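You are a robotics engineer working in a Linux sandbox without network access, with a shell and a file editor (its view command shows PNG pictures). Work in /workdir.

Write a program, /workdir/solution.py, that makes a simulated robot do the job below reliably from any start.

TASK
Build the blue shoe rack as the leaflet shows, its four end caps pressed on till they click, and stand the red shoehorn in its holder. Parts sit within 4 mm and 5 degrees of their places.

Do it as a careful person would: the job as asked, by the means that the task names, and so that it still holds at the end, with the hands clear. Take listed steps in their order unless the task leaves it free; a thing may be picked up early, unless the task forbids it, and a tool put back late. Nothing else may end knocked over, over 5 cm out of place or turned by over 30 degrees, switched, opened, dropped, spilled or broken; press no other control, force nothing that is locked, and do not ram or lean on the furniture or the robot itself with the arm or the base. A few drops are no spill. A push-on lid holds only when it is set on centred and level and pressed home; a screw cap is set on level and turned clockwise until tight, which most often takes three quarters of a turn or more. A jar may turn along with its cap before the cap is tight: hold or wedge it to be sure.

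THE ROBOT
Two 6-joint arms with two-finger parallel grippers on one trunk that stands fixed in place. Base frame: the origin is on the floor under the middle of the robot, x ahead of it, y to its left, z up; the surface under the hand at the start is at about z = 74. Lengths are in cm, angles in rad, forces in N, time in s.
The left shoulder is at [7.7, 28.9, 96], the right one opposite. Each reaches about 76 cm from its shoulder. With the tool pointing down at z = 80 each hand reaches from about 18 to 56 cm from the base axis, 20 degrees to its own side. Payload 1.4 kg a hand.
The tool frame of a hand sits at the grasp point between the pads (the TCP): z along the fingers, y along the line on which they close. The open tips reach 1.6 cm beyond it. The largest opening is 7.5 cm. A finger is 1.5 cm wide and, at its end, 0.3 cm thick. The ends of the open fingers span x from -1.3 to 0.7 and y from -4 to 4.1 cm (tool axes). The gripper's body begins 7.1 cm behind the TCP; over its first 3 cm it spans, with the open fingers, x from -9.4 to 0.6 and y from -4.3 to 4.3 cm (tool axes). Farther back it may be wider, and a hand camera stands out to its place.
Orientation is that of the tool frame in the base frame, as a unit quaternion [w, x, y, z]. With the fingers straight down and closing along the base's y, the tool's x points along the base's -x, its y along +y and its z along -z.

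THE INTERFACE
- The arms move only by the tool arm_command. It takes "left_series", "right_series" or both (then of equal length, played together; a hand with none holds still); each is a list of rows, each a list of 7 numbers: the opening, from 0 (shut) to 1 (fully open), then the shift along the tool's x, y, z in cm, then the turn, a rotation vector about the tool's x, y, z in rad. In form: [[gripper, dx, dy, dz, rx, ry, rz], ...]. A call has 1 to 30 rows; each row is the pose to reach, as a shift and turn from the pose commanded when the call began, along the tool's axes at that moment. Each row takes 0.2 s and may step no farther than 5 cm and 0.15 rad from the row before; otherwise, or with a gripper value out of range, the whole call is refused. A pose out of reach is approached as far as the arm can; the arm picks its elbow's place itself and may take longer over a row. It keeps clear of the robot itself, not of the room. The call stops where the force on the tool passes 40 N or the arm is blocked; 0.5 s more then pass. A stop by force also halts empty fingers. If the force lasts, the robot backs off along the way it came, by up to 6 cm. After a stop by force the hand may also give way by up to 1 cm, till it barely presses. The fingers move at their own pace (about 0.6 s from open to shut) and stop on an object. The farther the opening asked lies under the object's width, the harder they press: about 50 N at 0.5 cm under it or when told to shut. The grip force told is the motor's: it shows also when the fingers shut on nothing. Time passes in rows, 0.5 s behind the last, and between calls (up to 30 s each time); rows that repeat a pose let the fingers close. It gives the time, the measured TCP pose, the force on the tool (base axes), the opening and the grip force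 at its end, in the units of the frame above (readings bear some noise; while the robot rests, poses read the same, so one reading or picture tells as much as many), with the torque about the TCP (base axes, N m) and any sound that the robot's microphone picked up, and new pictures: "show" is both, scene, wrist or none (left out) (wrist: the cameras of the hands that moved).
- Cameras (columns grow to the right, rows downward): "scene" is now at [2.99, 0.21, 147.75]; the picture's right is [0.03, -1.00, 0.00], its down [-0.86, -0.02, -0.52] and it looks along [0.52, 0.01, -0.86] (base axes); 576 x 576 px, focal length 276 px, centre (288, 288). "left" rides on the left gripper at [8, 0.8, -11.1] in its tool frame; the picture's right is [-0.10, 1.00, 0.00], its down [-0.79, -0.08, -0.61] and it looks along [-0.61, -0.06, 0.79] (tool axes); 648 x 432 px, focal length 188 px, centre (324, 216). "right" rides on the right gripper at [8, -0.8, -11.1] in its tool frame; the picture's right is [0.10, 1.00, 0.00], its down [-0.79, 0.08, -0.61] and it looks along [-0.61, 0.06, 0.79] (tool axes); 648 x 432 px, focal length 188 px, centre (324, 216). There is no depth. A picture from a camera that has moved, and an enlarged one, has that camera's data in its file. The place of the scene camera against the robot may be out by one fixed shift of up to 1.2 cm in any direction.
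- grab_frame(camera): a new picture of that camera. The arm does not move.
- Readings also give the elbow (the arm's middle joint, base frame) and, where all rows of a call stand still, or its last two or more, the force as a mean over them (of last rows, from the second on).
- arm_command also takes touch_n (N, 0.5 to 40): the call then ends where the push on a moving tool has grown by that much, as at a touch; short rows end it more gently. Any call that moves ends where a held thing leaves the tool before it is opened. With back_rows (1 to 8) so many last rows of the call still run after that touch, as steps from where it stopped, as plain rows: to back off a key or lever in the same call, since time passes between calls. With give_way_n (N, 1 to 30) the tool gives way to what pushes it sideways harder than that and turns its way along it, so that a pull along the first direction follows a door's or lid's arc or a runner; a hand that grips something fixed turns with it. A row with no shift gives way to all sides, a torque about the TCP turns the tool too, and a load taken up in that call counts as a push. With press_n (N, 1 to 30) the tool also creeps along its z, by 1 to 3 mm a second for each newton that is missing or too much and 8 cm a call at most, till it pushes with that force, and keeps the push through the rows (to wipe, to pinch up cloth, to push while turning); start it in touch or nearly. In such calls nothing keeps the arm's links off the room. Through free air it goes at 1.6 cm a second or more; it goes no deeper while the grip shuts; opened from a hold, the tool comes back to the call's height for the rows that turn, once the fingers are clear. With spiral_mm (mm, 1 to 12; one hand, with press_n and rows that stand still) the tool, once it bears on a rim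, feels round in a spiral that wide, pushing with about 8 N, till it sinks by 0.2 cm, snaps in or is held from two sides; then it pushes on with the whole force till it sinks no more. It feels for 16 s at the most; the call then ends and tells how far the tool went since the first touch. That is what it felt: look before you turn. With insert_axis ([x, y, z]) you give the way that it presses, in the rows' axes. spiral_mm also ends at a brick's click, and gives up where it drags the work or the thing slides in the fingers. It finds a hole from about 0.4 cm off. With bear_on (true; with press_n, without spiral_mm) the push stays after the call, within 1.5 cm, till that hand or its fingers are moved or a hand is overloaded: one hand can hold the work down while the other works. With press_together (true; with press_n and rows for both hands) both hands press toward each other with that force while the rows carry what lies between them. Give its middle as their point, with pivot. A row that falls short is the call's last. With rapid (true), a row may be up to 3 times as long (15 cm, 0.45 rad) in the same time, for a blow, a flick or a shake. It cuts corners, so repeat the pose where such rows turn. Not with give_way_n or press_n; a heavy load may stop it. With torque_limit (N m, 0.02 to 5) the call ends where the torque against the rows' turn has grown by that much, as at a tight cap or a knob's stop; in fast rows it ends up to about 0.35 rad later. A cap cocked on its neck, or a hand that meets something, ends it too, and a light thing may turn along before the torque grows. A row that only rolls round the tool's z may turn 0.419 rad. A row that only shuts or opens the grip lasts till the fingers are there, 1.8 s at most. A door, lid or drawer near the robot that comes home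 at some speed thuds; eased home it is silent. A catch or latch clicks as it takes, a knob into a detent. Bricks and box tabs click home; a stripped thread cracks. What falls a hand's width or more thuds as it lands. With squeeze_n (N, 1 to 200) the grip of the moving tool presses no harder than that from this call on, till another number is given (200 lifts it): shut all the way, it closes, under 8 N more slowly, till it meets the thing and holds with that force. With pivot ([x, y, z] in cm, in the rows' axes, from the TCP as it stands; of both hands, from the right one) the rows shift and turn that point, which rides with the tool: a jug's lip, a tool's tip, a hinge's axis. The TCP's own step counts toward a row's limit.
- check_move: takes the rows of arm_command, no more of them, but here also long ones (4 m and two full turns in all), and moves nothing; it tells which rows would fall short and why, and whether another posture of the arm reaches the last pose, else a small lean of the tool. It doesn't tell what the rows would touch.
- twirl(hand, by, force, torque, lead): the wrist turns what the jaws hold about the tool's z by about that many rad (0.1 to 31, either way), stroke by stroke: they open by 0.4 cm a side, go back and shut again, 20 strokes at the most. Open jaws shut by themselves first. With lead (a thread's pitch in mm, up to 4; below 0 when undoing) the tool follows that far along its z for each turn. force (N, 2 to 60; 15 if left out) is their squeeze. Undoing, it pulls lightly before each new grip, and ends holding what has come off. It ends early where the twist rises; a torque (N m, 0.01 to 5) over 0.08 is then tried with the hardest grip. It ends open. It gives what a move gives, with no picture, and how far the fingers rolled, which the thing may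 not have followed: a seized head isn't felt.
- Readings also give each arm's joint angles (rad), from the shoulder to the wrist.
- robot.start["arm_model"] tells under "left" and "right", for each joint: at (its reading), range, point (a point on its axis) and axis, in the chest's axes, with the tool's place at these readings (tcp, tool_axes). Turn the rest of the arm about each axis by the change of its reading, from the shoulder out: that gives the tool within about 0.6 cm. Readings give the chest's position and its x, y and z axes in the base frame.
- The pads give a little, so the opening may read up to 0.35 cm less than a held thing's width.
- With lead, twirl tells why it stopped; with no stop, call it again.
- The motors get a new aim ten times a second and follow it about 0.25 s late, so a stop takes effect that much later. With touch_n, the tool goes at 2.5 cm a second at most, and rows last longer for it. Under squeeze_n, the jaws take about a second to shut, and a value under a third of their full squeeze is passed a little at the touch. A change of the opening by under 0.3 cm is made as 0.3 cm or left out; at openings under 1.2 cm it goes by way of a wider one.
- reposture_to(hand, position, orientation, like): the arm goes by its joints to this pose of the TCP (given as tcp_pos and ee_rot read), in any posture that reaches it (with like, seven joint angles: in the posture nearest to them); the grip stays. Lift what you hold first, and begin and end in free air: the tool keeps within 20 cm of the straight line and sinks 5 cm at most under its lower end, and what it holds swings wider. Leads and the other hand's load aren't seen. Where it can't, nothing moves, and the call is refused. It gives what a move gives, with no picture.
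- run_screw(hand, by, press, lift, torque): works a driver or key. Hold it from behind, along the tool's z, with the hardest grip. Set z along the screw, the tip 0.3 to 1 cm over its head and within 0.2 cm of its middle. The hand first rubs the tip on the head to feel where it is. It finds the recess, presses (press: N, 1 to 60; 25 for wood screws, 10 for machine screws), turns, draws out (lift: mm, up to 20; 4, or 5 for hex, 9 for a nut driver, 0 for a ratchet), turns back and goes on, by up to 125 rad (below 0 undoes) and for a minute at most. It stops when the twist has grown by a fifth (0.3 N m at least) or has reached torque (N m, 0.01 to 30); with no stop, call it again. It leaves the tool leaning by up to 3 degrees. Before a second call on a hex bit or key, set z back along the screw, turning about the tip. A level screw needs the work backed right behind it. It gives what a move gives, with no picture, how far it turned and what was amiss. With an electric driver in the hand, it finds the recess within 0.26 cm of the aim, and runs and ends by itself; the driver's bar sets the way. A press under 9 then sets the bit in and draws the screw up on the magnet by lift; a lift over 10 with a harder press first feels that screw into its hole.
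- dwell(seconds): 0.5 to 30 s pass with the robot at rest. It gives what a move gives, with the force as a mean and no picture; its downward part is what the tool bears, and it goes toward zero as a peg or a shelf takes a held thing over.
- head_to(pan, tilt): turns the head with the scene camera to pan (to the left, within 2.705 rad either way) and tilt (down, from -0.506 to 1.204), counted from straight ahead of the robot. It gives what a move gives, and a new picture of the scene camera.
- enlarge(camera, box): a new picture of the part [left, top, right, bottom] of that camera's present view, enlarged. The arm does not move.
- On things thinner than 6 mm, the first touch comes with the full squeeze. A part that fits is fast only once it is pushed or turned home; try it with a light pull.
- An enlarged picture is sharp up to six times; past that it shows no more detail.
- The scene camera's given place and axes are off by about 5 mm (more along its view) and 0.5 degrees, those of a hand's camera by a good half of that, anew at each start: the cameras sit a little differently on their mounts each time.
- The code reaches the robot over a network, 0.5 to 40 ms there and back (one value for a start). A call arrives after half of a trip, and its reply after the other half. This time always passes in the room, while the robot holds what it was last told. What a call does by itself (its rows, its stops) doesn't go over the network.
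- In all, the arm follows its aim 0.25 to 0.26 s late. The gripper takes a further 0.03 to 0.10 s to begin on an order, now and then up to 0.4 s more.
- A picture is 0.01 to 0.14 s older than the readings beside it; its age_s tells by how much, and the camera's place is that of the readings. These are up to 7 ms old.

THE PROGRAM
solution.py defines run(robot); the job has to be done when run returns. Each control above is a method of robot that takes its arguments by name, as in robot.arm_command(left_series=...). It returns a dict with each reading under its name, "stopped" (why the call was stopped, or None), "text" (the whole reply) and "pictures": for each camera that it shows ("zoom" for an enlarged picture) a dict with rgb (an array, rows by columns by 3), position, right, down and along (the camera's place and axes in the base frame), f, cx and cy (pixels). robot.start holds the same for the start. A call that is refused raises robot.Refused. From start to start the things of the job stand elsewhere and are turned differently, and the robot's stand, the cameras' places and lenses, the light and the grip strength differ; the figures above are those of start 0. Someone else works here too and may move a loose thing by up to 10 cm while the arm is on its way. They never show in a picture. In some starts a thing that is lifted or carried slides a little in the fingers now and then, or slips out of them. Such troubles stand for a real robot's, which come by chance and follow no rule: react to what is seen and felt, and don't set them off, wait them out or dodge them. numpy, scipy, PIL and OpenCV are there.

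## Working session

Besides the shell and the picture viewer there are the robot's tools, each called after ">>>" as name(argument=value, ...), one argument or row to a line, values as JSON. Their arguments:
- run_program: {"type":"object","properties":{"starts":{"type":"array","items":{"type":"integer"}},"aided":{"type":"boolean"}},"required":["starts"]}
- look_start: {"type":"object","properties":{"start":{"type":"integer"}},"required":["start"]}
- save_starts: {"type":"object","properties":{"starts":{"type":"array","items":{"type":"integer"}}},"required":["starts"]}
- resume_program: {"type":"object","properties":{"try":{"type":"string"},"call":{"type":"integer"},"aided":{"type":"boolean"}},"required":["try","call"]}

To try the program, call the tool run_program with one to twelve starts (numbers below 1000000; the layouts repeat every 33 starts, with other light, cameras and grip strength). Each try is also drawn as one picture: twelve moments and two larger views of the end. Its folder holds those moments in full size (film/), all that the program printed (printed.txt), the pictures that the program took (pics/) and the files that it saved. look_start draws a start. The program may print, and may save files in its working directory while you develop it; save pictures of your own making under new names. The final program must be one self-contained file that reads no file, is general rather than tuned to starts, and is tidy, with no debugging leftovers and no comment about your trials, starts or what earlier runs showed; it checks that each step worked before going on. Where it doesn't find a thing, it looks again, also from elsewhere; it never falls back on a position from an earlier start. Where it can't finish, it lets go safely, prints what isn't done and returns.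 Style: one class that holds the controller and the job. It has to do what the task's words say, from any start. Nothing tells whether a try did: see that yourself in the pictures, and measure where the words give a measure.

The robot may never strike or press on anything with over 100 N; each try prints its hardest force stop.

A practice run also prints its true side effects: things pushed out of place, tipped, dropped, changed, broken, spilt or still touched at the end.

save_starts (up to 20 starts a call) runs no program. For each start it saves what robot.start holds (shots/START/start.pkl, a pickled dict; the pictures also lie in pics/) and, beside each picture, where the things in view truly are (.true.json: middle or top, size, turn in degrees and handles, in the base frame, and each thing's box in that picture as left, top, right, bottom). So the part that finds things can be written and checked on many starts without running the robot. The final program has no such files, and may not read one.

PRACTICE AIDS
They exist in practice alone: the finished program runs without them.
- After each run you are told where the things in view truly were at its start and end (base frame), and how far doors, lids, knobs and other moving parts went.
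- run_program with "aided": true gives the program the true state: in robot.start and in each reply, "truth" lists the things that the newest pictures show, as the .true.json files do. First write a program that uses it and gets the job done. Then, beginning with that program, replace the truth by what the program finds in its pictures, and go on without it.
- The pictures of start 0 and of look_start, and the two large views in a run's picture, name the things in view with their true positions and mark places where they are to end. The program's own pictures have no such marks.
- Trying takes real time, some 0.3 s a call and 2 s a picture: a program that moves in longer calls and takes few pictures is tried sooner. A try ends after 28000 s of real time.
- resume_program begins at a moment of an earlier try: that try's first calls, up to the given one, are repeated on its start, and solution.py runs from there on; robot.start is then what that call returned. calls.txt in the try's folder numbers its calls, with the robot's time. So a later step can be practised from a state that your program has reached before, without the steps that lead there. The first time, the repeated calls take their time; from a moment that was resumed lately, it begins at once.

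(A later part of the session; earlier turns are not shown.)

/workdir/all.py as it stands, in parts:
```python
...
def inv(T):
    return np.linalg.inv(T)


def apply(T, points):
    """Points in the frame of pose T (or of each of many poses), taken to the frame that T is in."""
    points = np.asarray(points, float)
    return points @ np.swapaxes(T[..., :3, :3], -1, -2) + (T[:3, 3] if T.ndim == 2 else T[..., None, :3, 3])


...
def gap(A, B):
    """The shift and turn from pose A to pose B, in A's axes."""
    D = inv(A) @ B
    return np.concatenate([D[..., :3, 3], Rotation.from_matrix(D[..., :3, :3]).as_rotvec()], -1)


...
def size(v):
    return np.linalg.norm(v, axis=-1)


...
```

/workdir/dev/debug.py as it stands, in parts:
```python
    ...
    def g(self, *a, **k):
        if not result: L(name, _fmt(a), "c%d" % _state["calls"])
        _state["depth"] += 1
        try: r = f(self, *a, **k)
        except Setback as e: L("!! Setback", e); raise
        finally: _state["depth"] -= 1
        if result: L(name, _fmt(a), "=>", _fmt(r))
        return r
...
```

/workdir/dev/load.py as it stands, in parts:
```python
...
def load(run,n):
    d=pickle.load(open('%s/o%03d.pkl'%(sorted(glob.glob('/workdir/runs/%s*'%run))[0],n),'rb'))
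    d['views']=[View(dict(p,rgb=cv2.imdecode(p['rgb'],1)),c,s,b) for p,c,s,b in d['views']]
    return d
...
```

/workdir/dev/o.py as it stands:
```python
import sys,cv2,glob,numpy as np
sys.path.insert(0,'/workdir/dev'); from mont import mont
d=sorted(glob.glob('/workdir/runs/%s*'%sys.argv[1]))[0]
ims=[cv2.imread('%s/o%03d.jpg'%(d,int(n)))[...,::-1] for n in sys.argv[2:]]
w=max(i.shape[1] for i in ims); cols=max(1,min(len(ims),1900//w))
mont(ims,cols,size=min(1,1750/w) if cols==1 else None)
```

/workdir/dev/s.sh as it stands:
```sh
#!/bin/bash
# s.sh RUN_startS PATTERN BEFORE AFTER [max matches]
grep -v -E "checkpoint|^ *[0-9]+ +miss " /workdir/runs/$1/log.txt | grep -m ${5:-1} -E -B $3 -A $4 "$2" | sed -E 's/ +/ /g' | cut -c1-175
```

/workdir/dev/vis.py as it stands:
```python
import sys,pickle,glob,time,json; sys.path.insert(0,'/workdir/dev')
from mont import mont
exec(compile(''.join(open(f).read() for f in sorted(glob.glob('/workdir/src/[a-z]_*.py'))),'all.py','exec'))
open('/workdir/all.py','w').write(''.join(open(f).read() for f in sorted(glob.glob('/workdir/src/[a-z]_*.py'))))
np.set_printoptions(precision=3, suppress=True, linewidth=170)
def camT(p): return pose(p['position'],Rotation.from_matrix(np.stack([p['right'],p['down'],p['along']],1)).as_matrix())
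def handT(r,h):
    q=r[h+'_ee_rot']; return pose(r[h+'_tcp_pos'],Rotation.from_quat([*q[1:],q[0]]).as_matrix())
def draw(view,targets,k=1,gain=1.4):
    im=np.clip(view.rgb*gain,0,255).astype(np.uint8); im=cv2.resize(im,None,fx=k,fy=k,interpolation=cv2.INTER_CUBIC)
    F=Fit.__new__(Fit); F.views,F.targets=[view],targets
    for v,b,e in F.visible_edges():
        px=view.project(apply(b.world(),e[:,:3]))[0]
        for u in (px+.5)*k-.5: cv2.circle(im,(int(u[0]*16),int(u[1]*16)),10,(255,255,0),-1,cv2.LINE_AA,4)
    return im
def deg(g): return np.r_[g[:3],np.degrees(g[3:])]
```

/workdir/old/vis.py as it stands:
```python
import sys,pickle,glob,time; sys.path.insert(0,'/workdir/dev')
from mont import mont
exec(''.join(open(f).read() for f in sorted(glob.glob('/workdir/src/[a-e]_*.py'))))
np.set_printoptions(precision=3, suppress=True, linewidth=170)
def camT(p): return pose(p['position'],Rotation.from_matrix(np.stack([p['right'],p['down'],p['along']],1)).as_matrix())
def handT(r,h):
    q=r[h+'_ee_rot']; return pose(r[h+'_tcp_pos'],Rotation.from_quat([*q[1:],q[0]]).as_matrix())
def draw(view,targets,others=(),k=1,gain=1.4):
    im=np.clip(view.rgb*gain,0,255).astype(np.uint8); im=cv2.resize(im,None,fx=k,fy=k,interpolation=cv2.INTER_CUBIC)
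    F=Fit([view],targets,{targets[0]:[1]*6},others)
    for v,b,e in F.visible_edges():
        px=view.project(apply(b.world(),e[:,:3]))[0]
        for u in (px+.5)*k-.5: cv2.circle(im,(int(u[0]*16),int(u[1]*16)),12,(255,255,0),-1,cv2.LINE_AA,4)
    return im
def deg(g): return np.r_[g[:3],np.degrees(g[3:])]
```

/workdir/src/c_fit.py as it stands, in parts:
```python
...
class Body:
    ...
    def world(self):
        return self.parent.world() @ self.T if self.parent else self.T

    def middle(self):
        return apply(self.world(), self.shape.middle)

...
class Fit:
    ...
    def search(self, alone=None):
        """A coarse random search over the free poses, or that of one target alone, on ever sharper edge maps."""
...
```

```bash
cd /workdir; grep -E "LOWER side|pick Plan.*FRAME" runs/023_start10/log.txt | sed -E 's/ +/ /g' | cut -c1-170 | head -42;  grep -E "LOWER side|pick Plan.*FRAME" runs/023_start3/log.txt | sed -E 's/ +/ /g' | cut -c1-170 | head -22
```

```text
 76 pick Plan(1.1 right FRAME@(52.1 -11.6 76.2|h7 t10 l0) ->(25.0 -34.0 74.0|0)) c48
 112 pick Plan(0.7 right FRAME@(47.1 -14.2 76.2|h7 t0 l0) ->(25.0 -34.0 74.0|0)) c74
 751 pick Plan(1.3 right FRAME@(64.0 -19.6 76.1|h-1 t30 l0) ->(48.3 -15.3 89.8|-49)) c497
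 803 LOWER side frame from [-0.02 0.03 0.5 -0.03 0.04 0.46] got 3.83 of 4.1 trail [ 0.04 -0.01 0.27] F [ 3.8 1.1 -0.5] -> [0.1 0.6 1.8]
 807 pick Plan(0.7 right FRAME@(25.1 -33.9 76.2|h-90 t20 l0) ->(30.6 5.5 89.8|131)) c549
 883 LOWER side frame from [-0.01 0.06 0.34 0. 0.04 0.35] got 0.04 of 4.1 trail [-0.06 0.04 0.6 ] F [2.8 4.7 2.2] -> [ 2.5 3.9 10.1]
 900 LOWER side frame from [0.01 0.09 0.44 0.05 0.04 0.41] got 0.05 of 4.1 trail [-0. -0.03 0.59] F [3.5 5.6 1.1] -> [ 2.6 3.4 11.5]
 916 LOWER side frame from [0.04 0.04 0.17 0.03 0.06 0.14] got 0.05 of 4.1 trail [-0.04 0.04 0.6 ] F [3.9 6.1 1.4] -> [-2.8 -4.9 6.1]
 939 LOWER side frame from [0. 0.11 0.27 0.01 0.11 0.31] got 0.03 of 4.1 trail [-0.05 0.04 0.62] F [3.3 6.5 0.6] -> [ 2.2 3.5 10.6]
 954 LOWER side frame from [-0.07 -0.09 0.25 -0.11 -0.03 0.36] got 0.04 of 4.1 trail [-0.01 -0.02 0.6 ] F [ 0.7 0.5 -1.9] -> [ 1. 2.5 11.5]
 969 LOWER side frame from [ 0. 0.07 0.43 -0.01 0.09 0.44] got 0.04 of 4.1 trail [0.02 0.1 0.61] F [3.2 4.9 0.8] -> [1.8 2.6 9.4]
 986 LOWER side frame from [ 0.02 0. 0.4 0.02 -0. 0.39] got 0.14 of 4.1 trail [0.32 0.44 1.05] F [2.9 5.3 0.3] -> [ 0.1 0.4 16.4]
1004 LOWER side frame from [ 0.02 -0.08 0.21 -0. -0.04 0.23] got -0.00 of 4.1 trail [0.12 0.25 0.65] F [3.8 4. 0.8] -> [ 1.4 3. 11.1]
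1020 LOWER side frame from [-0.06 -0.01 0.31 -0.07 0. 0.31] got 0.01 of 4.1 trail [0.14 0.3 0.63] F [2.3 5.7 0.4] -> [ 2.1 2.6 10.5]
1036 LOWER side frame from [ 0.01 0.04 0.33 0.06 -0.02 0.33] got 0.02 of 4.1 trail [0.04 0.4 0.63] F [1.9 5.5 1. ] -> [ 1.1 2.3 10.2]
1056 LOWER side frame from [-0.02 0.01 0.14 -0.02 0.01 0.11] got -0.02 of 4.1 trail [0.17 0.29 0.67] F [2.6 4.5 2.8] -> [ 0.4 3. 11. ]
1072 LOWER side frame from [-0.03 0.01 0.55 0.04 -0.07 0.54] got 0.03 of 4.1 trail [0.29 0.42 0.62] F [-1.6 0. 1.3] -> [ 0.4 1.2 10.8]
1109 pick Plan(1.8 left FRAME@(25.4 -21.8 76.1|h-89 t30 l-0) ->(30.7 5.3 89.8|130)) c747
1212 LOWER side frame from [-0.08 -0.06 0.36 -0.04 -0.1 0.27] got 0.13 of 4.1 trail [0. 0.03 0.54] F [ 0.6 -4.2 0.3] -> [-0.3 -2.1 12.6]
1227 LOWER side frame from [-0.01 0.1 0.18 -0.01 0.1 0.17] got 0.08 of 4.1 trail [0.1 0.1 0.6] F [ 2.4 -6.1 0.8] -> [-1.3 0.5 11.4]
1243 LOWER side frame from [-0.05 0.03 0.37 -0.01 -0.01 0.33] got 0.09 of 4.1 trail [0.03 0.07 0.58] F [ 1.5 -4.9 0.6] -> [ 0.7 -2.2 11.9]
1258 LOWER side frame from [0.09 0.02 0.59 0.09 0.02 0.55] got 0.21 of 4.1 trail [0.25 0.12 1.02] F [ 2.4 -5. 0.8] -> [ 0.2 -0.9 18. ]
1275 LOWER side frame from [ 0.02 -0.07 0.34 -0.03 -0.02 0.36] got 0.24 of 4.1 trail [0.33 0.23 0.99] F [ 0.7 -4.3 0.8] -> [-0.9 -0.7 20.8]
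1291 LOWER side frame from [ 0.08 -0.01 0.23 0.09 -0.01 0.29] got 0.11 of 4.1 trail [0.06 0.1 0.56] F [ 2.3 -5. 0.8] -> [-0.1 -1.9 11.8]
1306 LOWER side frame from [ 0.09 -0.04 0.3 0.1 -0.05 0.3 ] got 0.09 of 4.1 trail [0. 0.1 0.59] F [ 1.6 -4.2 1.7] -> [ 1.5 -2.8 12. ]
1321 LOWER side frame from [-0.09 -0.03 0.54 -0.1 -0.02 0.56] got 0.19 of 4.1 trail [0.35 0.16 1.04] F [-1.4 1.2 -2.3] -> [-0.5 -1.2 18.7]
1336 LOWER side frame from [ 0.02 -0.04 0.33 0.03 -0.05 0.67] got 0.20 of 4.1 trail [0.33 0.17 1.02] F [ 2.8 -5. 1.2] -> [ 0.6 -1.3 16.6]
1352 LOWER side frame from [-0.09 0.02 0.44 -0.07 -0. 0.43] got 0.08 of 4.1 trail [-0.01 0. 0.58] F [ 1.4 -3.3 0.2] -> [ 0.6 -2. 12.9]
1366 LOWER side frame from [ 0.07 -0.03 0.52 0.04 0.01 0.49] got 0.12 of 4.1 trail [-0.01 0.03 0.55] F [ 1.6 -5.1 0.8] -> [ 0.6 -2.9 13.9]
1382 LOWER side frame from [-0.09 0.02 0.26 -0.09 0.02 0.28] got 0.13 of 4.1 trail [-0.05 0.06 0.54] F [ 1.3 -5.3 0.8] -> [ 1.1 -3.6 13.6]
1421 pick Plan(1.7 left FRAME@(25.0 -21.7 76.2|h-90 t20 l-0) ->(30.6 5.3 89.8|130)) c924
1507 LOWER side frame from [-0.03 -0.02 0.3 -0.01 -0.04 0.22] got 0.10 of 4.1 trail [-0.01 -0.08 0.59] F [ 4.1 -5.2 -0.3] -> [ 0.6 -2. 13.2]
1523 LOWER side frame from [ 0.01 0.03 0.51 0.05 -0.02 0.52] got 0.08 of 4.1 trail [-0.04 0.04 0.6 ] F [ 0.9 -1.6 0.4] -> [ 0.6 -2.1 13.1]
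1539 LOWER side frame from [-0.03 0.02 0.21 -0.02 0. 0.27] got 0.07 of 4.1 trail [ 0.01 -0.04 0.61] F [ 3.1 -5.1 1. ] -> [ 1.3 -1.6 13.4]
1552 LOWER side frame from [ 0.01 0.02 0.48 -0.03 0.07 0.46] got 0.12 of 4.1 trail [0.01 0.03 0.57] F [ 2.2 -4.7 -0.1] -> [ 1.1 -1.5 14.9]
1566 LOWER side frame from [0.03 0.02 0.55 0.04 0. 0.55] got 0.11 of 4.1 trail [0. 0.01 0.57] F [ 2.2 -3.3 1.3] -> [ 0.6 -1.7 14.3]
1578 LOWER side frame from [-0.03 -0.03 0.51 -0.04 -0.02 0.5 ] got 0.12 of 4.1 trail [-0.02 -0.01 0.56] F [ 3.3 -4.3 1.3] -> [ 0.4 -2.3 14.8]
1593 LOWER side frame from [ 0.01 0.04 0.6 -0.03 0.08 0.57] got 0.23 of 4.1 trail [ 0.07 -0.03 1.02] F [ 3.7 -5.5 0.7] -> [-1.3 -0.3 20. ]
1608 LOWER side frame from [ 0.01 -0. 0.31 0.07 -0.08 0.33] got 0.10 of 4.1 trail [ 0.08 -0.09 0.58] F [ 2.9 -4.8 0.3] -> [ 1.2 -2.3 12.6]
1626 LOWER side frame from [-0.05 -0.05 0.54 -0.04 -0.07 0.51] got 0.11 of 4.1 trail [ 0.12 -0.12 0.58] F [ 1.4 -2.1 1.3] -> [ 0.8 -1.5 14.8]
1641 LOWER side frame from [0. 0.1 0.42 0.04 0.06 0.43] got 0.17 of 4.1 trail [ 0.05 -0.07 1.08] F [ 2.8 -3.7 0.9] -> [ 0.5 -1.8 18.3]
1657 LOWER side frame from [ 0.01 -0.05 0.56 0.03 -0.07 0.55] got 0.12 of 4.1 trail [ 0.07 -0.07 0.55] F [ 1.4 -3. 1. ] -> [ 2.1 -1.7 12.7]
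 588 pick Plan(1.1 right FRAME@(52.0 -22.8 76.2|h1 t20 l0) ->(30.4 9.2 89.8|122)) c399
 640 LOWER side frame from [-0.06 0.05 0.28 -0.08 0.07 0.3 ] got 3.97 of 4.1 trail [0.03 0.04 0.13] F [3.8 6.2 2.1] -> [2. 3.5 0.5]
 644 pick Plan(4.4 right FRAME@(57.4 -10.4 76.2|h-95 t20 l0) ->(27.0 -30.0 74.0|0)) c445
 722 pick Plan(0.8 right FRAME@(27.0 -30.2 76.2|h90 t10 l0) ->(44.6 -13.7 89.9|-59)) c472
 785 LOWER side frame from [-0.05 -0.03 0.3 -0.01 -0.1 0.28] got 0.27 of 4.1 trail [-0.19 -0.09 0.93] F [7.6 3.5 1.8] -> [ 4. 2. 16.6]
 802 LOWER side frame from [-0.09 0.05 0.4 -0.03 -0.05 0.28] got 0.26 of 4.1 trail [-0.3 -0.18 0.94] F [7.7 2.1 1.4] -> [ 2.1 2.9 16.7]
 816 LOWER side frame from [ 0.02 -0.07 0.66 -0.02 -0.01 0.56] got 0.26 of 4.1 trail [-0.2 -0.11 0.94] F [6. 4.5 1.7] -> [ 2.1 1.9 16.3]
 832 LOWER side frame from [-0.01 0.04 0.4 0.02 -0. 0.38] got 0.28 of 4.1 trail [-0.22 -0.07 0.93] F [3.1 1.8 0.7] -> [ 2.6 1.4 17. ]
 848 LOWER side frame from [0.03 0.07 0.4 0.06 0.01 0.39] got 0.24 of 4.1 trail [-0.1 -0.12 0.97] F [4.6 2.6 1.6] -> [ 2.4 1.8 16.5]
 868 LOWER side frame from [0.05 0.04 0.41 0.06 0.01 0.43] got 0.32 of 4.1 trail [-0.1 -0.03 0.88] F [6.4 3. 1.5] -> [ 2.2 0.5 16.6]
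 884 LOWER side frame from [0.02 0.04 0.41 0.03 0.02 0.4 ] got 0.28 of 4.1 trail [-0.06 0.05 0.93] F [6. 3.5 1.1] -> [-1.4 -0.4 11.4]
 901 LOWER side frame from [ 0.01 -0.05 0.33 -0. -0.03 0.3 ] got 0.29 of 4.1 trail [0.09 0.02 0.91] F [6.4 2.6 1.6] -> [-1.8 -0.5 13.5]
 918 LOWER side frame from [-0. 0.05 0.44 0.03 -0.01 0.33] got 0.25 of 4.1 trail [0.18 0.06 0.96] F [6.9 2.9 0.7] -> [ 1.3 1.4 15.3]
 934 LOWER side frame from [-0.04 0.03 0.55 0.01 -0.05 0.47] got 0.17 of 4.1 trail [-0.01 0.05 0.49] F [4.9 3.1 0.6] -> [ 3.8 0.8 11.9]
 949 LOWER side frame from [-0.05 -0.05 0.61 -0.11 0.04 0.38] got 0.29 of 4.1 trail [0.28 0.12 0.93] F [6.7 2.9 1.6] -> [-0.3 -0.2 13.4]
 966 LOWER side frame from [-0.01 0.02 0.38 0.01 -0.02 0.44] got 0.26 of 4.1 trail [0.36 0.19 0.95] F [5.8 3.3 0.7] -> [ 0.1 0.4 15.3]
1008 pick Plan(0.7 right FRAME@(27.1 -30.4 76.2|h89 t20 l0) ->(44.7 -13.8 89.8|-58)) c655
1080 LOWER side frame from [-0.08 -0.03 0.44 -0.08 -0.03 0.41] got 0.21 of 4.1 trail [0.32 0.15 1. ] F [7.2 2.5 1.3] -> [ 1.5 1.5 13.2]
1100 LOWER side frame from [-0.06 -0. 0.35 -0.04 -0.04 0.3 ] got 0.23 of 4.1 trail [0.39 0.17 0.99] F [6.5 2.2 1.1] -> [ 1.5 1.1 13.2]
1118 LOWER side frame from [ 0.03 -0.07 0.35 0. -0.03 0.37] got 0.20 of 4.1 trail [0.53 0.22 1.01] F [5.6 2.4 1.9] -> [ 1.5 0.8 13.9]
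1132 LOWER side frame from [ 0.01 -0.11 0.38 -0. -0.08 0.27] got 0.25 of 4.1 trail [0.62 0.24 0.96] F [4.7 1.7 0.9] -> [-0.6 -0.1 14.1]
1150 LOWER side frame from [ 0.03 -0.03 0.29 0.02 -0.03 0.28] got 0.20 of 4.1 trail [0.64 0.27 1.02] F [4.7 1.7 1. ] -> [ 1.8 0.9 12.8]
```

```bash
cd /workdir; python3 dev/o.py 023_start10 132 133 136; grep -E "obs#.*FRAME" runs/023_start3/log.txt | sed -E 's/ +/ /g' | awk '$1>=640 && $1<830' | cut -c1-140
```

```text
 640 obs#92 OK FOOT 0.93/1555 FRAME 0.94/863 POST 0.94/201 moved 0.08 0.02 | FRAME err [ 0.01 -0.08 -0.01]
 644 obs#93 OK FOOT 0.88/1702 FRAME 0.96/998 POST 0.87/207 moved 0.14 0.16 | FRAME err [-0.04 -0.01 0.01]
 662 obs#94 OK FRAME 0.98/187 moved 0.33 | FRAME err [-0.12 0.12 0. ]
 665 obs#95 OK FRAME 0.92/190 moved 0.23 | FRAME err [-0.1 0.01 0. ]
 669 obs#96 OK FRAME 0.97/180 moved 0.21 | FRAME err [-0.14 0.08 0. ]
 678 obs#97 OK FRAME 0.98/173 moved 0.18 | FRAME err [ 0.09 -0.11 0.17]
 715 obs#98 OK FRAME 0.97/177 moved 0.66 | FRAME err [-0.06 -0.11 0.05]
 722 obs#99 OK FRAME 0.97/206 moved 0.13 | FRAME err [0.08 0.17 0. ]
 734 obs#100 OK FRAME 0.96/268 moved 0.21 | FRAME err [0.14 0.04 0. ]
 739 obs#101 FAIL FRAME 0.21/218 moved 0.00 | FRAME err [-0.16 -0.26 0. ]
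 760 obs#102 OK FOOT 0.91/1622 FRAME 0.58/1236 POST 0.98/60 moved 0.05 0.18 | FRAME err [-0.03 0.01 0.06]
 774 obs#103 OK FOOT 0.90/1657 FRAME 0.58/1279 POST 0.96/50 moved 0.21 0.04 | FRAME err [-0.04 -0.01 0.04]
 789 obs#104 OK FOOT 0.89/1646 FRAME 0.58/1258 POST 0.96/52 moved 0.08 0.02 | FRAME err [-0.08 -0. -0.01]
 806 obs#105 OK FOOT 0.89/1638 FRAME 0.59/1254 POST 0.96/50 moved 0.07 0.13 | FRAME err [-0.11 -0.07 0.05]
 820 obs#106 OK FOOT 0.90/1652 FRAME 0.58/1267 POST 0.98/46 moved 0.05 0.03 | FRAME err [-0.04 -0. 0.02]
```

View /workdir/pics/t.png

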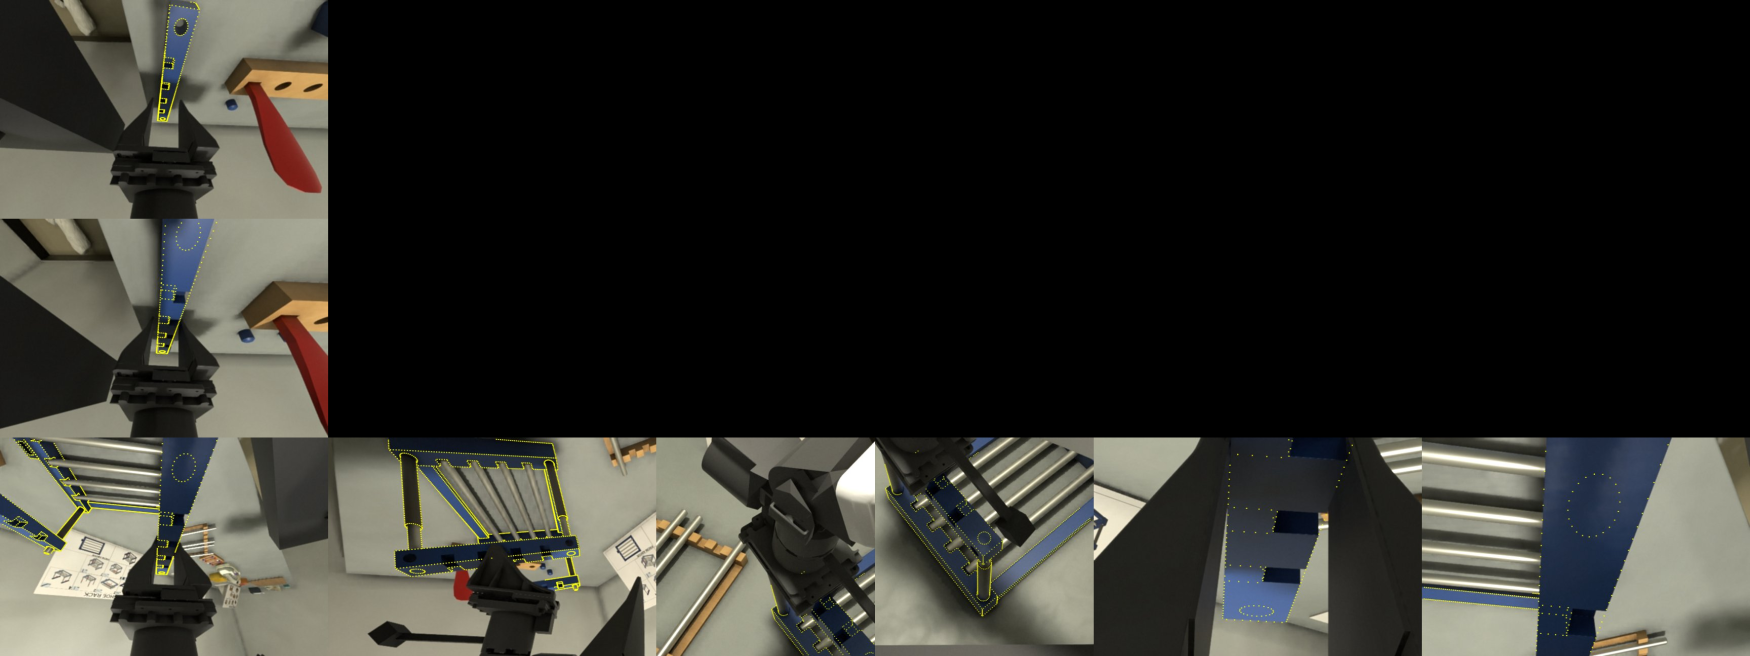

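```bash
cd /workdir; for s in 10 3; do grep -E "guesses FRAME|find FRAME|pick Plan.*FRAME|stopover FRAME|Setback" runs/023_start$s/log.txt | sed -E 's/ +/ /g' | cut -c1-150 | uniq | head -50; done
```

```text
 23 guesses FRAME (65.6 -20.0 74.0|-90) 1 0.06 0.26 0.50 0.28 0.39 0.30 0.16 0.28
 23 find FRAME(65.0 -19.7 74.0|-91) => True
 23 guesses FRAME (53.2 -11.6 74.0|-84) 1 0.07 0.27 0.50 0.28 0.39 0.30 0.15 0.26
 23 find FRAME(53.0 -11.5 74.0|-84) => True
 76 stopover FRAME(52.3 -11.6 74.0|-83) => Plan(1.1 right FRAME@(52.1 -11.6 76.2|h7 t10 l0) ->(25.0 -34.0 74.0|0))
 76 pick Plan(1.1 right FRAME@(52.1 -11.6 76.2|h7 t10 l0) ->(25.0 -34.0 74.0|0)) c48
 100 !! Setback the side frame is not where it was
 112 guesses FRAME (47.6 -14.4 74.0|-84) 3 0.10 0.34 0.57 0.32 0.47 0.43 0.29 0.34
 112 find FRAME(47.1 -14.2 74.0|-83) => True
 112 stopover FRAME(47.1 -14.2 74.0|-83) => Plan(0.7 right FRAME@(47.1 -14.2 76.2|h7 t0 l0) ->(25.0 -34.0 74.0|0))
 112 pick Plan(0.7 right FRAME@(47.1 -14.2 76.2|h7 t0 l0) ->(25.0 -34.0 74.0|0)) c74
 751 pick Plan(1.3 right FRAME@(64.0 -19.6 76.1|h-1 t30 l0) ->(48.3 -15.3 89.8|-49)) c497
 807 pick Plan(0.7 right FRAME@(25.1 -33.9 76.2|h-90 t20 l0) ->(30.6 5.5 89.8|131)) c549
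1076 !! Setback the side frame would not go into its seat
1109 guesses FRAME (25.6 -22.4 74.0|180) 2 0.49 0.25 0.30 0.52 0.36 0.45 0.55 0.49
1109 guesses FRAME (25.1 -21.9 75.5|180) 2 0.48 0.30 0.46 0.53 0.47 0.42 0.62 0.65
1109 guesses FRAME (24.7 -21.5 77.0|180) 2 0.47 0.40 0.45 0.52 0.54 0.53 0.61 0.68
1109 guesses FRAME (25.6 -31.6 74.0|180) 2 0.73 0.63 0.74 0.86 0.75 0.49 0.83 0.75
1109 guesses FRAME (25.1 -31.0 75.5|180) 2 0.74 0.73 0.81 0.87 0.73 0.71 0.75 0.80
1109 guesses FRAME (24.7 -30.3 77.0|180) 2 0.75 0.65 0.87 0.71 0.80 0.59 0.82 0.90
1109 guesses FRAME (25.6 -13.2 74.0|180) 3 0.73 0.61 0.73 0.84 0.60 0.78 0.82 0.86
1109 guesses FRAME (25.1 -12.9 75.5|180) 3 0.72 0.70 0.77 0.78 0.86 0.85 0.93 0.87
1109 guesses FRAME (24.7 -12.7 77.0|180) 3 0.74 0.75 0.90 0.84 1.87 0.87 1.85 1.93
1109 guesses FRAME (27.6 -33.2 74.0|-165) 2 0.74 0.64 0.75 0.87 0.83 0.52 0.88 0.76
1109 guesses FRAME (27.1 -32.5 75.5|-165) 2 0.73 0.65 0.86 0.72 0.74 0.71 0.81 0.82
1109 guesses FRAME (26.6 -31.8 77.0|-165) 2 0.94 0.57 0.81 0.96 0.63 0.79 0.91 0.84
1109 find FRAME(25.4 -22.2 74.0|1) => True
1109 pick Plan(1.8 left FRAME@(25.4 -21.8 76.1|h-89 t30 l-0) ->(30.7 5.3 89.8|130)) c747
1386 !! Setback the side frame would not go into its seat
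1421 guesses FRAME (25.2 -22.4 74.0|180) 2 0.52 0.27 0.31 0.54 0.40 0.48 0.58 0.52
1421 guesses FRAME (24.7 -21.9 75.5|180) 2 0.48 0.42 0.47 0.51 0.46 0.46 0.54 0.63
1421 guesses FRAME (24.3 -21.5 77.0|180) 2 0.66 0.31 0.53 0.52 0.51 0.44 0.72 0.68
1421 guesses FRAME (25.2 -31.6 74.0|180) 2 0.74 0.63 0.74 0.86 0.81 0.82 0.82 0.75
1421 guesses FRAME (24.7 -31.0 75.5|180) 2 0.83 0.71 0.82 0.74 0.71 0.83 0.67 0.95
1421 guesses FRAME (24.3 -30.3 77.0|180) 2 0.78 0.75 0.89 0.70 0.78 0.78 0.84 0.82
1421 guesses FRAME (25.2 -13.2 74.0|180) 2 0.72 0.58 0.69 0.57 0.49 0.50 0.58 0.71
1421 guesses FRAME (24.7 -12.9 75.5|180) 2 0.71 0.58 0.69 0.85 0.83 0.79 0.85 0.90
1421 guesses FRAME (24.3 -12.7 77.0|180) 2 1.77 0.67 0.77 0.88 1.75 0.79 0.91 1.86
1421 guesses FRAME (27.2 -33.2 74.0|-165) 2 0.78 0.63 0.74 0.88 0.82 0.83 0.79 0.77
1421 guesses FRAME (26.7 -32.5 75.5|-165) 2 0.85 0.75 0.80 0.86 0.77 0.77 0.93 0.83
1421 guesses FRAME (26.2 -31.8 77.0|-165) 2 0.84 0.79 0.83 0.93 2.11 1.07 0.78 0.80
1421 find FRAME(25.0 -22.0 74.0|-0) => True
1421 pick Plan(1.7 left FRAME@(25.0 -21.7 76.2|h-90 t20 l-0) ->(30.6 5.3 89.8|130)) c924
1674 !! Setback the side frame would not go into its seat
1707 guesses FRAME (54.8 7.6 74.0|-120) 3 0.40 0.18 0.20 0.40 0.27 0.35 0.48 0.41
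1707 find FRAME(54.4 7.6 74.0|59) => True
1707 pick Plan(1.1 left FRAME@(54.2 7.7 76.2|h-31 t20 l0) ->(30.6 5.3 89.8|130)) c1089
1957 !! Setback the side frame would not go into its seat
1989 guesses FRAME (54.8 7.6 74.0|-120) 3 0.38 0.18 0.20 0.40 0.26 0.35 0.48 0.40
1989 find FRAME(54.4 7.6 74.0|59) => True
 17 guesses FRAME (58.4 -2.4 74.0|-6) 1 0.44 0.01 0.24 0.65 0.53 0.32 0.17 0.41
 17 find FRAME(58.4 -2.1 74.0|175) => True
 17 guesses FRAME (53.2 -22.8 74.0|-90) 1 0.37 0.00 0.24 0.58 0.47 0.32 0.16 0.34
 17 find FRAME(52.7 -22.6 74.0|91) => True
 588 pick Plan(1.1 right FRAME@(52.0 -22.8 76.2|h1 t20 l0) ->(30.4 9.2 89.8|122)) c399
 644 stopover FRAME(58.1 -2.3 74.0|175) => Plan(4.4 right FRAME@(57.4 -10.4 76.2|h-95 t20 l0) ->(27.0 -30.0 74.0|0))
 644 pick Plan(4.4 right FRAME@(57.4 -10.4 76.2|h-95 t20 l0) ->(27.0 -30.0 74.0|0)) c445
 722 pick Plan(0.8 right FRAME@(27.0 -30.2 76.2|h90 t10 l0) ->(44.6 -13.7 89.9|-59)) c472
 971 !! Setback the side frame would not go into its seat
1008 guesses FRAME (27.2 -30.4 74.0|180) 2 0.54 0.25 0.29 0.59 0.45 0.49 0.58 0.55
1008 guesses FRAME (26.7 -29.8 75.5|180) 2 0.49 0.30 0.55 0.55 0.60 0.59 0.72 0.57
1008 guesses FRAME (26.2 -29.1 77.0|180) 2 0.58 0.49 0.55 0.52 0.46 0.71 0.70 0.59
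1008 guesses FRAME (27.2 -39.6 74.0|180) 2 0.69 0.47 0.74 0.86 0.73 0.54 0.78 0.76
1008 guesses FRAME (26.7 -38.8 75.5|180) 2 0.68 0.67 0.73 0.67 0.65 0.74 0.74 0.65
1008 guesses FRAME (26.2 -38.0 77.0|180) 2 0.68 0.75 0.70 0.72 0.72 0.76 0.75 0.81
1008 guesses FRAME (27.6 -21.6 74.0|180) 2 0.67 0.57 0.68 0.83 0.54 0.52 0.58 0.74
1008 guesses FRAME (27.1 -21.2 75.5|180) 2 0.71 0.70 0.73 0.72 1.70 0.84 0.87 0.82
1008 guesses FRAME (26.6 -20.7 77.0|180) 2 1.64 1.73 0.86 1.70 1.73 0.77 1.81 1.73
1008 guesses FRAME (28.8 -35.2 74.0|-171) 2 0.71 0.50 0.60 0.82 0.46 0.76 0.57 0.54
1008 guesses FRAME (28.3 -34.5 75.5|-171) 2 0.63 0.57 0.66 0.78 0.65 0.63 0.78 0.61
1008 guesses FRAME (27.7 -33.7 77.0|-171) 2 0.62 0.69 0.78 0.80 0.72 0.56 0.90 0.63
1008 find FRAME(27.1 -30.1 74.0|-1) => True
1008 pick Plan(0.7 right FRAME@(27.1 -30.4 76.2|h89 t20 l0) ->(44.7 -13.8 89.8|-58)) c655
1271 !! Setback the side frame would not go into its seat
1308 guesses FRAME (31.2 -34.8 74.0|-39) 2 0.13 0.39 0.39 0.15 0.34 0.17 0.33 0.47
1308 find FRAME(31.1 -34.4 74.0|-39) => True
1308 pick Plan(0.7 right FRAME@(30.9 -34.6 76.2|h51 t20 l-0) ->(44.7 -13.7 89.8|-58)) c861
1592 !! Setback the side frame would not go into its seat
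1628 guesses FRAME (31.2 -34.8 74.0|-39) 2 0.13 0.39 0.39 0.15 0.35 0.17 0.33 0.47
1628 find FRAME(31.2 -34.5 74.0|-39) => True
1628 pick Plan(0.7 right FRAME@(31.0 -34.7 76.2|h51 t20 l-0) ->(44.7 -13.7 89.8|-58)) c1097
1885 !! Setback the side frame would not go into its seat
1930 guesses FRAME (30.0 -32.0 74.0|-162) 2 0.17 0.45 0.49 0.20 0.31 0.35 0.45 0.40
1930 find FRAME(29.6 -31.6 74.0|-162) => True
1930 pick Plan(0.7 right FRAME@(29.6 -31.3 76.2|h-72 t20 l0) ->(44.7 -13.6 89.8|-58)) c1324
2186 !! Setback the side frame would not go into its seat
2214 guesses FRAME (59.6 -42.0 74.0|-81) 3 0.16 0.39 0.41 0.20 0.39 0.23 0.34 0.47
2214 find FRAME(59.1 -41.9 74.0|-80) => True
2214 pick Plan(0.7 right FRAME@(58.8 -41.9 76.2|h10 t20 l-0) ->(44.7 -13.7 89.8|-58)) c1534
2500 !! Setback the side frame would not go into its seat
2548 guesses FRAME (31.6 -24.0 74.0|-141) 3 0.16 0.47 0.48 0.16 0.52 0.50 0.58 0.58
2548 find FRAME(30.2 -24.4 75.3|-117) => True
2548 stopover FRAME(30.2 -24.4 75.3|-117) => Plan(19.3 right FRAME@(28.7 -20.5 76.9|h129 t0 l0) ->(43.1 -47.3 75.2|-100))
2548 pick Plan(19.3 right FRAME@(28.7 -20.5 76.9|h129 t0 l0) ->(43.1 -47.3 75.2|-100)) c1765
2620 guesses FRAME (43.6 -46.8 74.0|-99) 2 0.05 0.26 0.48 0.25 0.46 0.31 0.19 0.36
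2620 find FRAME(43.3 -46.5 74.0|-100) => True
2620 pick Plan(0.7 right FRAME@(43.0 -46.5 76.2|h-10 t20 l0) ->(44.7 -13.7 89.8|-58)) c1801
```

```bash
cd /workdir; sed -n 552,560p runs/023_start10/calls.txt | cut -c1-400; dev/s.sh 023_start10 "Setback" 12 3
```

```text
552 822.9 s arm_command
553 823.0 s grab_frame
554 825.5 s arm_command
555 828.1 s arm_command
556 829.8 s arm_command
557 829.8 s grab_frame
558 832.6 s arm_command
559 835.1 s arm_command
560 836.8 s arm_command
 76 obs#25 OK CAP 0.92/282 moved 0.04 
 76 find CAP(61.6 -30.4 74.0|-180) => True
 76 place_foot 1.20 c48
 76 handiness FRAME(52.3 -11.6 74.0|-83) => 0.19
 76 stopover FRAME(52.3 -11.6 74.0|-83) => Plan(1.1 right FRAME@(52.1 -11.6 76.2|h7 t10 l0) ->(25.0 -34.0 74.0|0))
 76 shift Plan(1.1 right FRAME@(52.1 -11.6 76.2|h7 t10 l0) ->(25.0 -34.0 74.0|0)) c48
 76 pick Plan(1.1 right FRAME@(52.1 -11.6 76.2|h7 t10 l0) ->(25.0 -34.0 74.0|0)) c48
 76 path right 2.2 2 to (51.3 -11.7 81.1|h7 t10 l0) gaps [2.5 2.5]
 97 obs#26 FAIL FRAME 0.32/364 moved 0.00 | FRAME err [5.33 2.56 0. ]
 97 obs#27 FAIL FRAME 0.33/361 moved 0.00 | FRAME err [5.33 2.56 0. ]
 99 fingers 3.85 -> 3.8 F [-2.6 -1.1 0.5]
 100 lose FRAME(52.3 -11.6 74.0|-83) c55
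 100 !! Setback the side frame is not where it was
 100 !! Setback the side frame is not where it was
 100 !! Setback the side frame is not where it was
 100 review c55
```

```bash
cd /workdir/dev; cat > d1.py <<'E'
from load import *
import re
def arms(run,n):
    return pickle.load(open('%s/o%03d.pkl'%(run,n),'rb'))
rows=[]
for run in sorted(glob.glob('/workdir/runs/021*'))+['/workdir/runs/023_start3','/workdir/runs/023_start10']:
    cur=None
    for l in open(run+'/log.txt'):
        m=re.search(r' pick Plan\(\S+ (\w+) (\w+)@(\(.*?\))',l)
        if m: cur=[*m.groups(),[]]
        m=re.search(r'obs#(\d+) (\w+)',l)
        if m and cur: cur[3].append((int(m.group(1)),m.group(2)))
        if cur and 'fingers 0 ' in l:
            try:
                d=arms(run,cur[3][-1][0]); a=d['arms'][cur[0]=='right']
                part=min([t for t in d['things'] if t.shape is globals()[cur[1]]],key=lambda t: abs(apply(inv(a.T),t.middle())[1])+0.05*size(t.middle()-a.T[:3,3]))
                if cur[1]!='FOOT':
                    tools=(part.world()@part.kind.turns[:,None]@part.kind.grips).reshape(-1,4,4); g=gap(tools,a.T[None]); k=(size(g[:,:3])+10*size(g[:,3:])).argmin()
                    rows.append((cur[1],abs(g[k,1]),run[-7:],cur[2],g[k,:3],cur[3][-1][1]))
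            except FileNotFoundError: pass
            cur=None
for name in ('RAIL','POST','FRAME','CAP','HORN'):
    r=sorted([x for x in rows if x[0]==name],key=lambda x:-x[1]); print(name,len(r),np.percentile([x[1] for x in r],[50,90]))
    for x in r[:6]: print('   ',*x[2:])
E
python3 d1.py
```

```text
RAIL 88 [0.062 0.171]
    start18 (46.6 45.6 76.6|h4 t20 l-0) [ 0.075  0.254 -0.147] OK
    start16 (50.3 30.3 76.6|h3 t10 l0) [ 0.181  0.225 -0.089] OK
    _start1 (54.8 37.4 76.5|h-8 t25 l15) [ 0.063  0.21  -0.159] OK
    start11 (42.7 34.5 76.6|h-12 t10 l0) [-0.046  0.21  -0.274] OK
    start16 (50.4 27.1 76.5|h3 t25 l-15) [ 0.282 -0.197 -0.138] OK
    start16 (49.7 39.4 76.6|h3 t20 l0) [ 0.052 -0.194 -0.092] OK
POST 48 [0.058 0.147]
    start14 (48.0 -34.7 88.5|h5 t28 l-0) [-0.057  0.259 -0.   ] OK
    start15 (65.6 -21.7 87.2|h34 t44 l-0) [-0.122  0.246 -0.189] OK
    _start5 (47.2 -33.9 88.5|h-1 t28 l-0) [-0.057 -0.216 -0.006] OK
    start11 (50.5 -30.6 88.5|h5 t28 l-0) [ 0.178 -0.181 -0.222] OK
    _start3 (62.6 -32.7 88.0|h19 t36 l-0) [-0.071  0.152 -0.106] OK
    start18 (47.9 -29.8 88.5|h-10 t28 l-0) [-0.095  0.144 -0.06 ] OK
FRAME 44 [0.066 0.134]
    _start7 (66.9 -35.1 76.8|h-102 t25 l25) [ 0.083  0.222 -0.252] FAIL
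    _start3 (57.7 -11.0 76.1|h83 t30 l0) [-0.093  0.208 -0.089] OK
    start10 (54.3 7.7 76.2|h-31 t20 l0) [-0.109  0.167 -0.149] FAIL
    start15 (25.7 23.9 76.1|h90 t30 l0) [-0.064  0.158 -0.038] OK
    start16 (48.5 -23.6 76.2|h12 t0 l0) [-0.071 -0.144 -0.086] OK
    start10 (25.1 -33.9 76.2|h-90 t20 l0) [-0.105 -0.112 -0.258] FAIL
CAP 42 [0.066 0.274]
    _start7 (26.2 -37.1 76.0|h-90 t30 l0) [ 0.05  -0.456  0.035] FAIL
    start13 (43.7 -37.7 76.1|h-105 t10 l0) [ 0.1   -0.308 -1.26 ] OK
    _start5 (40.0 -26.7 75.8|h45 t50 l0) [-0.336  0.305 -0.041] OK
    start17 (33.6 -39.1 76.0|h30 t30 l0) [-0.166  0.287 -0.113] OK
    _start0 (32.4 -32.2 76.0|h30 t30 l0) [-0.141  0.275 -0.125] FAIL
    start16 (44.0 -37.6 75.9|h30 t38 l0) [-0.285  0.264 -0.139] FAIL
HORN 10 [0.059 0.103]
    start17 (42.8 -33.3 89.4|h7 t9 l-3) [-0.173 -0.103 -0.415] OK
    start13 (38.1 -30.4 89.4|h-4 t2 l-2) [-0.059 -0.103 -0.252] OK
    _start5 (42.6 -34.6 89.4|h1 t10 l2) [-0.094  0.095 -0.505] OK
    start15 (46.3 -23.0 89.4|h4 t12 l0) [-0.086 -0.083 -0.266] OK
    start16 (50.5 -33.1 89.4|h11 t10 l0) [-0.146 -0.061 -0.31 ] OK
    start14 (43.8 -35.7 89.4|h5 t9 l2) [-0.119  0.057 -0.498] OK
```

```bash
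cd /workdir; dev/s.sh 023_start46 "Setback" 12 60; dev/s.sh 023_start34 "Setback" 14 3; tail -32 runs/023_start3/log.txt | head -8 | cut -c1-200
```

```text
 417 handiness CAP(46.4 -45.1 74.0|0) => 0.25
 417 handiness CAP(69.6 -6.2 74.0|180) => inf
 417 handiness CAP(69.6 -6.2 74.0|180) => 4.13
 417 handiness CAP(69.6 -6.2 74.0|180) => 4.13
 417 stopover CAP(69.6 -6.2 74.0|180) => Plan(9.1 right CAP@(69.0 -6.6 75.8|h30 t50 l-0) ->(39.0 -40.0 74.0|0))
 417 shift Plan(9.1 right CAP@(69.0 -6.6 75.8|h30 t50 l-0) ->(39.0 -40.0 74.0|0)) c257
 417 pick Plan(9.1 right CAP@(69.0 -6.6 75.8|h30 t50 l-0) ->(39.0 -40.0 74.0|0)) c257
 417 path right 2.2 2 to (65.7 -8.5 79.0|h30 t50 l-0) gaps [2.5 2.5]
 434 obs#74 FAIL CAP 0.22/141 moved 0.00 
 434 obs#75 FAIL CAP 0.37/129 moved 0.00 
 436 fingers 3.8 -> 3.89 F [-8.1 -2.7 1.8]
 437 lose CAP(69.6 -6.2 74.0|180) c264
 437 !! Setback the end cap is not where it was
 437 !! Setback the end cap is not where it was
 437 !! Setback the end cap is not where it was
 437 review c264
 437 path right 2.2 2 to (27.2 -30.1 111.9|h26 t43 l-14) gaps [2.5 2.5]
 450 obs#76 OK FOOT 0.90/1306 moved 0.00 
 450 obs#77 OK TRAY 0.80/988 moved 0.00 
 450 obs#78 OK STAND 0.99/258 moved 0.00 
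 450 obs#79 OK FRAME 0.94/434 moved 0.00 | FRAME err [-0.43 -0.19 0. ]
 450 obs#80 OK FRAME 0.92/436 moved 0.01 | FRAME err [-0.62 0.27 0. ]
 450 obs#81 OK CAP 0.86/174 moved 0.00 
 450 obs none CAP(65.9 -41.4 74.0|180)
 450 obs#83 OK CAP 0.91/316 moved 0.06 
 450 obs none CAP(45.9 -39.4 74.0|-180)
 450 inspect c275
 450 INSPECT 3 FO 0.91 RA 0.94 RA 0.85 RA 0.89 RA 0.73
 450 scan None c278
 450 guesses CAP (69.2 0.4 74.0|180) 3 0.08 0.09 0.68 0.68 0.67 0.65 0.70 0.69 0.67 0.63 0.42 0.42
 450 search g014
 450 obs#85 OK CAP 0.92/487 moved 0.01 
 450 find CAP(69.2 0.6 74.0|-180) => True
 450 make_way c282
 450 handiness FRAME(50.4 -24.4 74.0|-90) => 0.01
 450 handiness FRAME(50.4 -24.4 74.0|-90) => 0.36
 450 handiness FRAME(29.5 -35.7 74.0|20) => 0.04
 450 handiness FRAME(29.5 -35.7 74.0|20) => 0.04
 450 handiness CAP(46.4 -45.1 74.0|0) => 0.25
 450 handiness CAP(46.4 -45.1 74.0|0) => 0.25
 450 handiness CAP(65.9 -41.4 74.0|180) => 1.84
 450 handiness CAP(65.9 -41.4 74.0|180) => 1.84
 450 handiness CAP(45.9 -39.4 74.0|-180) => 0.25
 450 handiness CAP(45.9 -39.4 74.0|-180) => 0.39
 450 handiness CAP(69.2 0.6 74.0|-180) => inf
 450 handiness CAP(69.2 0.6 74.0|-180) => inf
 450 fit_part post(-13.5 9.8 0.8|0) c282
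 450 next_move (39.8 13.0 74.8|-59) => Plan(0.7 right POST@(42.3 -31.6 88.5|h-4 t28 l-0) ->(39.8 13.0 74.8|-59))
 450 pick Plan(0.7 right POST@(42.3 -31.6 88.5|h-4 t28 l-0) ->(39.8 13.0 74.8|-59)) c282
 450 path right 2.2 2 to (40.0 -31.4 92.9|h-4 t28 l-0) gaps [2.5 1.09]
 462 obs#86 OK POST 0.79/135 STAND 0.96/201 moved 0.16 | POST err [-0.67 -0.13 -0.08]
 464 settle x1 [-0.06 -0.19 0.05]
 466 obs#87 OK POST 0.69/120 STAND 0.87/172 moved 0.10 | POST err [-0.67 -0.1 -0.08]
 468 fingers 0 -> 1.49 F [-0.8 -1.3 1.5]
 470 insert right post(-13.5 9.8 0.8|0) c290
 470 path right 2.2 3 to (39.7 12.9 93.6|h46 t28 l0) gaps [2.02 2. ]
 482 obs#88 OK FOOT 0.92/1322 POST 0.91/395 moved 0.44 0.05 | POST err [ 0.27 -0.01 -0.04]
 497 settle x5 [-0.08 -0.06 -0.17]
 497 obs#89 OK FOOT 0.91/1098 POST 0.93/383 moved 0.23 0.02 | POST err [0.28 0.03 0.05]
 510 settle x5 [-0.08 -0.01 -0.06]
 517 LOWER post from [-0.08 -0.01 0.29] got 2.68 of 2.8 trail [-0.06 -0.01 0.11] F [5.2 8.5 1.5] -> [5.1 7.1 2. ]
 517 obs#90 OK FOOT 0.91/1128 POST 0.92/248 moved 0.12 0.03 | POST err [ 0.21 0.04 -0.05]
 517 let_go right FOOT(38.4 -3.6 74.0|-59) c319
 519 fingers 2.5 -> 2.5 F [ 5. 9. -0.4]
 521 obs#91 OK FOOT 0.92/1156 POST 0.91/307 moved 0.18 0.17 | POST err [0.25 0.01 0.03]
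 521 fit_part post(13.5 9.8 0.8|0) c325
 521 next_move (53.8 -10.0 74.8|-59) => Plan(0.7 right POST@(46.9 -31.9 88.5|h-4 t28 l-0) ->(53.8 -10.0 74.8|-59))
 521 pick Plan(0.7 right POST@(46.9 -31.9 88.5|h-4 t28 l-0) ->(53.8 -10.0 74.8|-59)) c325
 521 path right 2.2 4 to (44.5 -31.8 92.9|h-4 t28 l-0) gaps [0.26 0.71]
 534 obs#92 OK POST 0.90/139 STAND 0.94/140 moved 0.27 | POST err [-0.47 -0.27 -0.08]
 539 settle x2 [0.11 0.04 0.06]
 540 obs#93 OK POST 0.89/121 STAND 0.87/125 moved 0.07 | POST err [-0.51 -0.25 -0.08]
 542 fingers 0 -> 1.47 F [-5.5 0.2 -0.2]
1021 let_go right FOOT(38.0 -6.2 74.0|-54) c686
1023 fingers 3.0 -> 3.02 F [6.1 4.3 3.7]
1025 obs#150 OK FOOT 0.91/554 CAP 0.89/613 POST 0.00/0 moved 0.12 0.35 
1025 fit_part end cap(-13.5 -9.8 18.4|0) c692
1025 next_move (22.1 -1.0 92.4|-54) => Plan(1.7 right CAP@(52.0 -54.2 76.1|h0 t10 l0) ->(22.1 -1.0 92.4|-54))
1025 pick Plan(1.7 right CAP@(52.0 -54.2 76.1|h0 t10 l0) ->(22.1 -1.0 92.4|-54)) c692
1025 path right 2.2 3 to (51.2 -54.2 81.0|h0 t10 l0) gaps [2.42 1.73]
1037 obs#151 OK CAP 0.92/171 moved 0.19 
1042 settle x2 [0.08 0. 0.35]
1044 obs#152 FAIL CAP 0.00/169 moved 0.00 
1047 settle x1 [ 0.09 0.05 -0.02]
1048 fingers 0 -> 0.0 F [ 8.8 -4.8 1.6]
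1050 fingers 3.8 -> 3.8 F [1.2 0.3 1. ]
1052 lose CAP(52.3 -54.3 74.0|-180) c704
1052 !! Setback the fingers missed the end cap
1052 !! Setback the fingers missed the end cap
1052 review c704
1052 path right 2.2 2 to (27.2 -30.1 111.9|h26 t43 l-14) gaps [1.74 2.5 ]
  File "solution.py", line 1931, in g
    try: r = f(self, *a, **k)
             ~^^^^^^^^^^^^^^^
  File "solution.py", line 1741, in fit_part
    arm = next((arm for arm in self.arms if arm.held), None) or self.fetch(kind, self.place_of(seat) @ kind.release)
                                                                ~~~~~~~~~~^^^^^^^^^^^^^^^^^^^^^^^^^^^^^^^^^^^^^^^^^^
  File "solution.py", line 1727, in fetch
    plan = next((plan for plan in plans if plan.arm), None)
```

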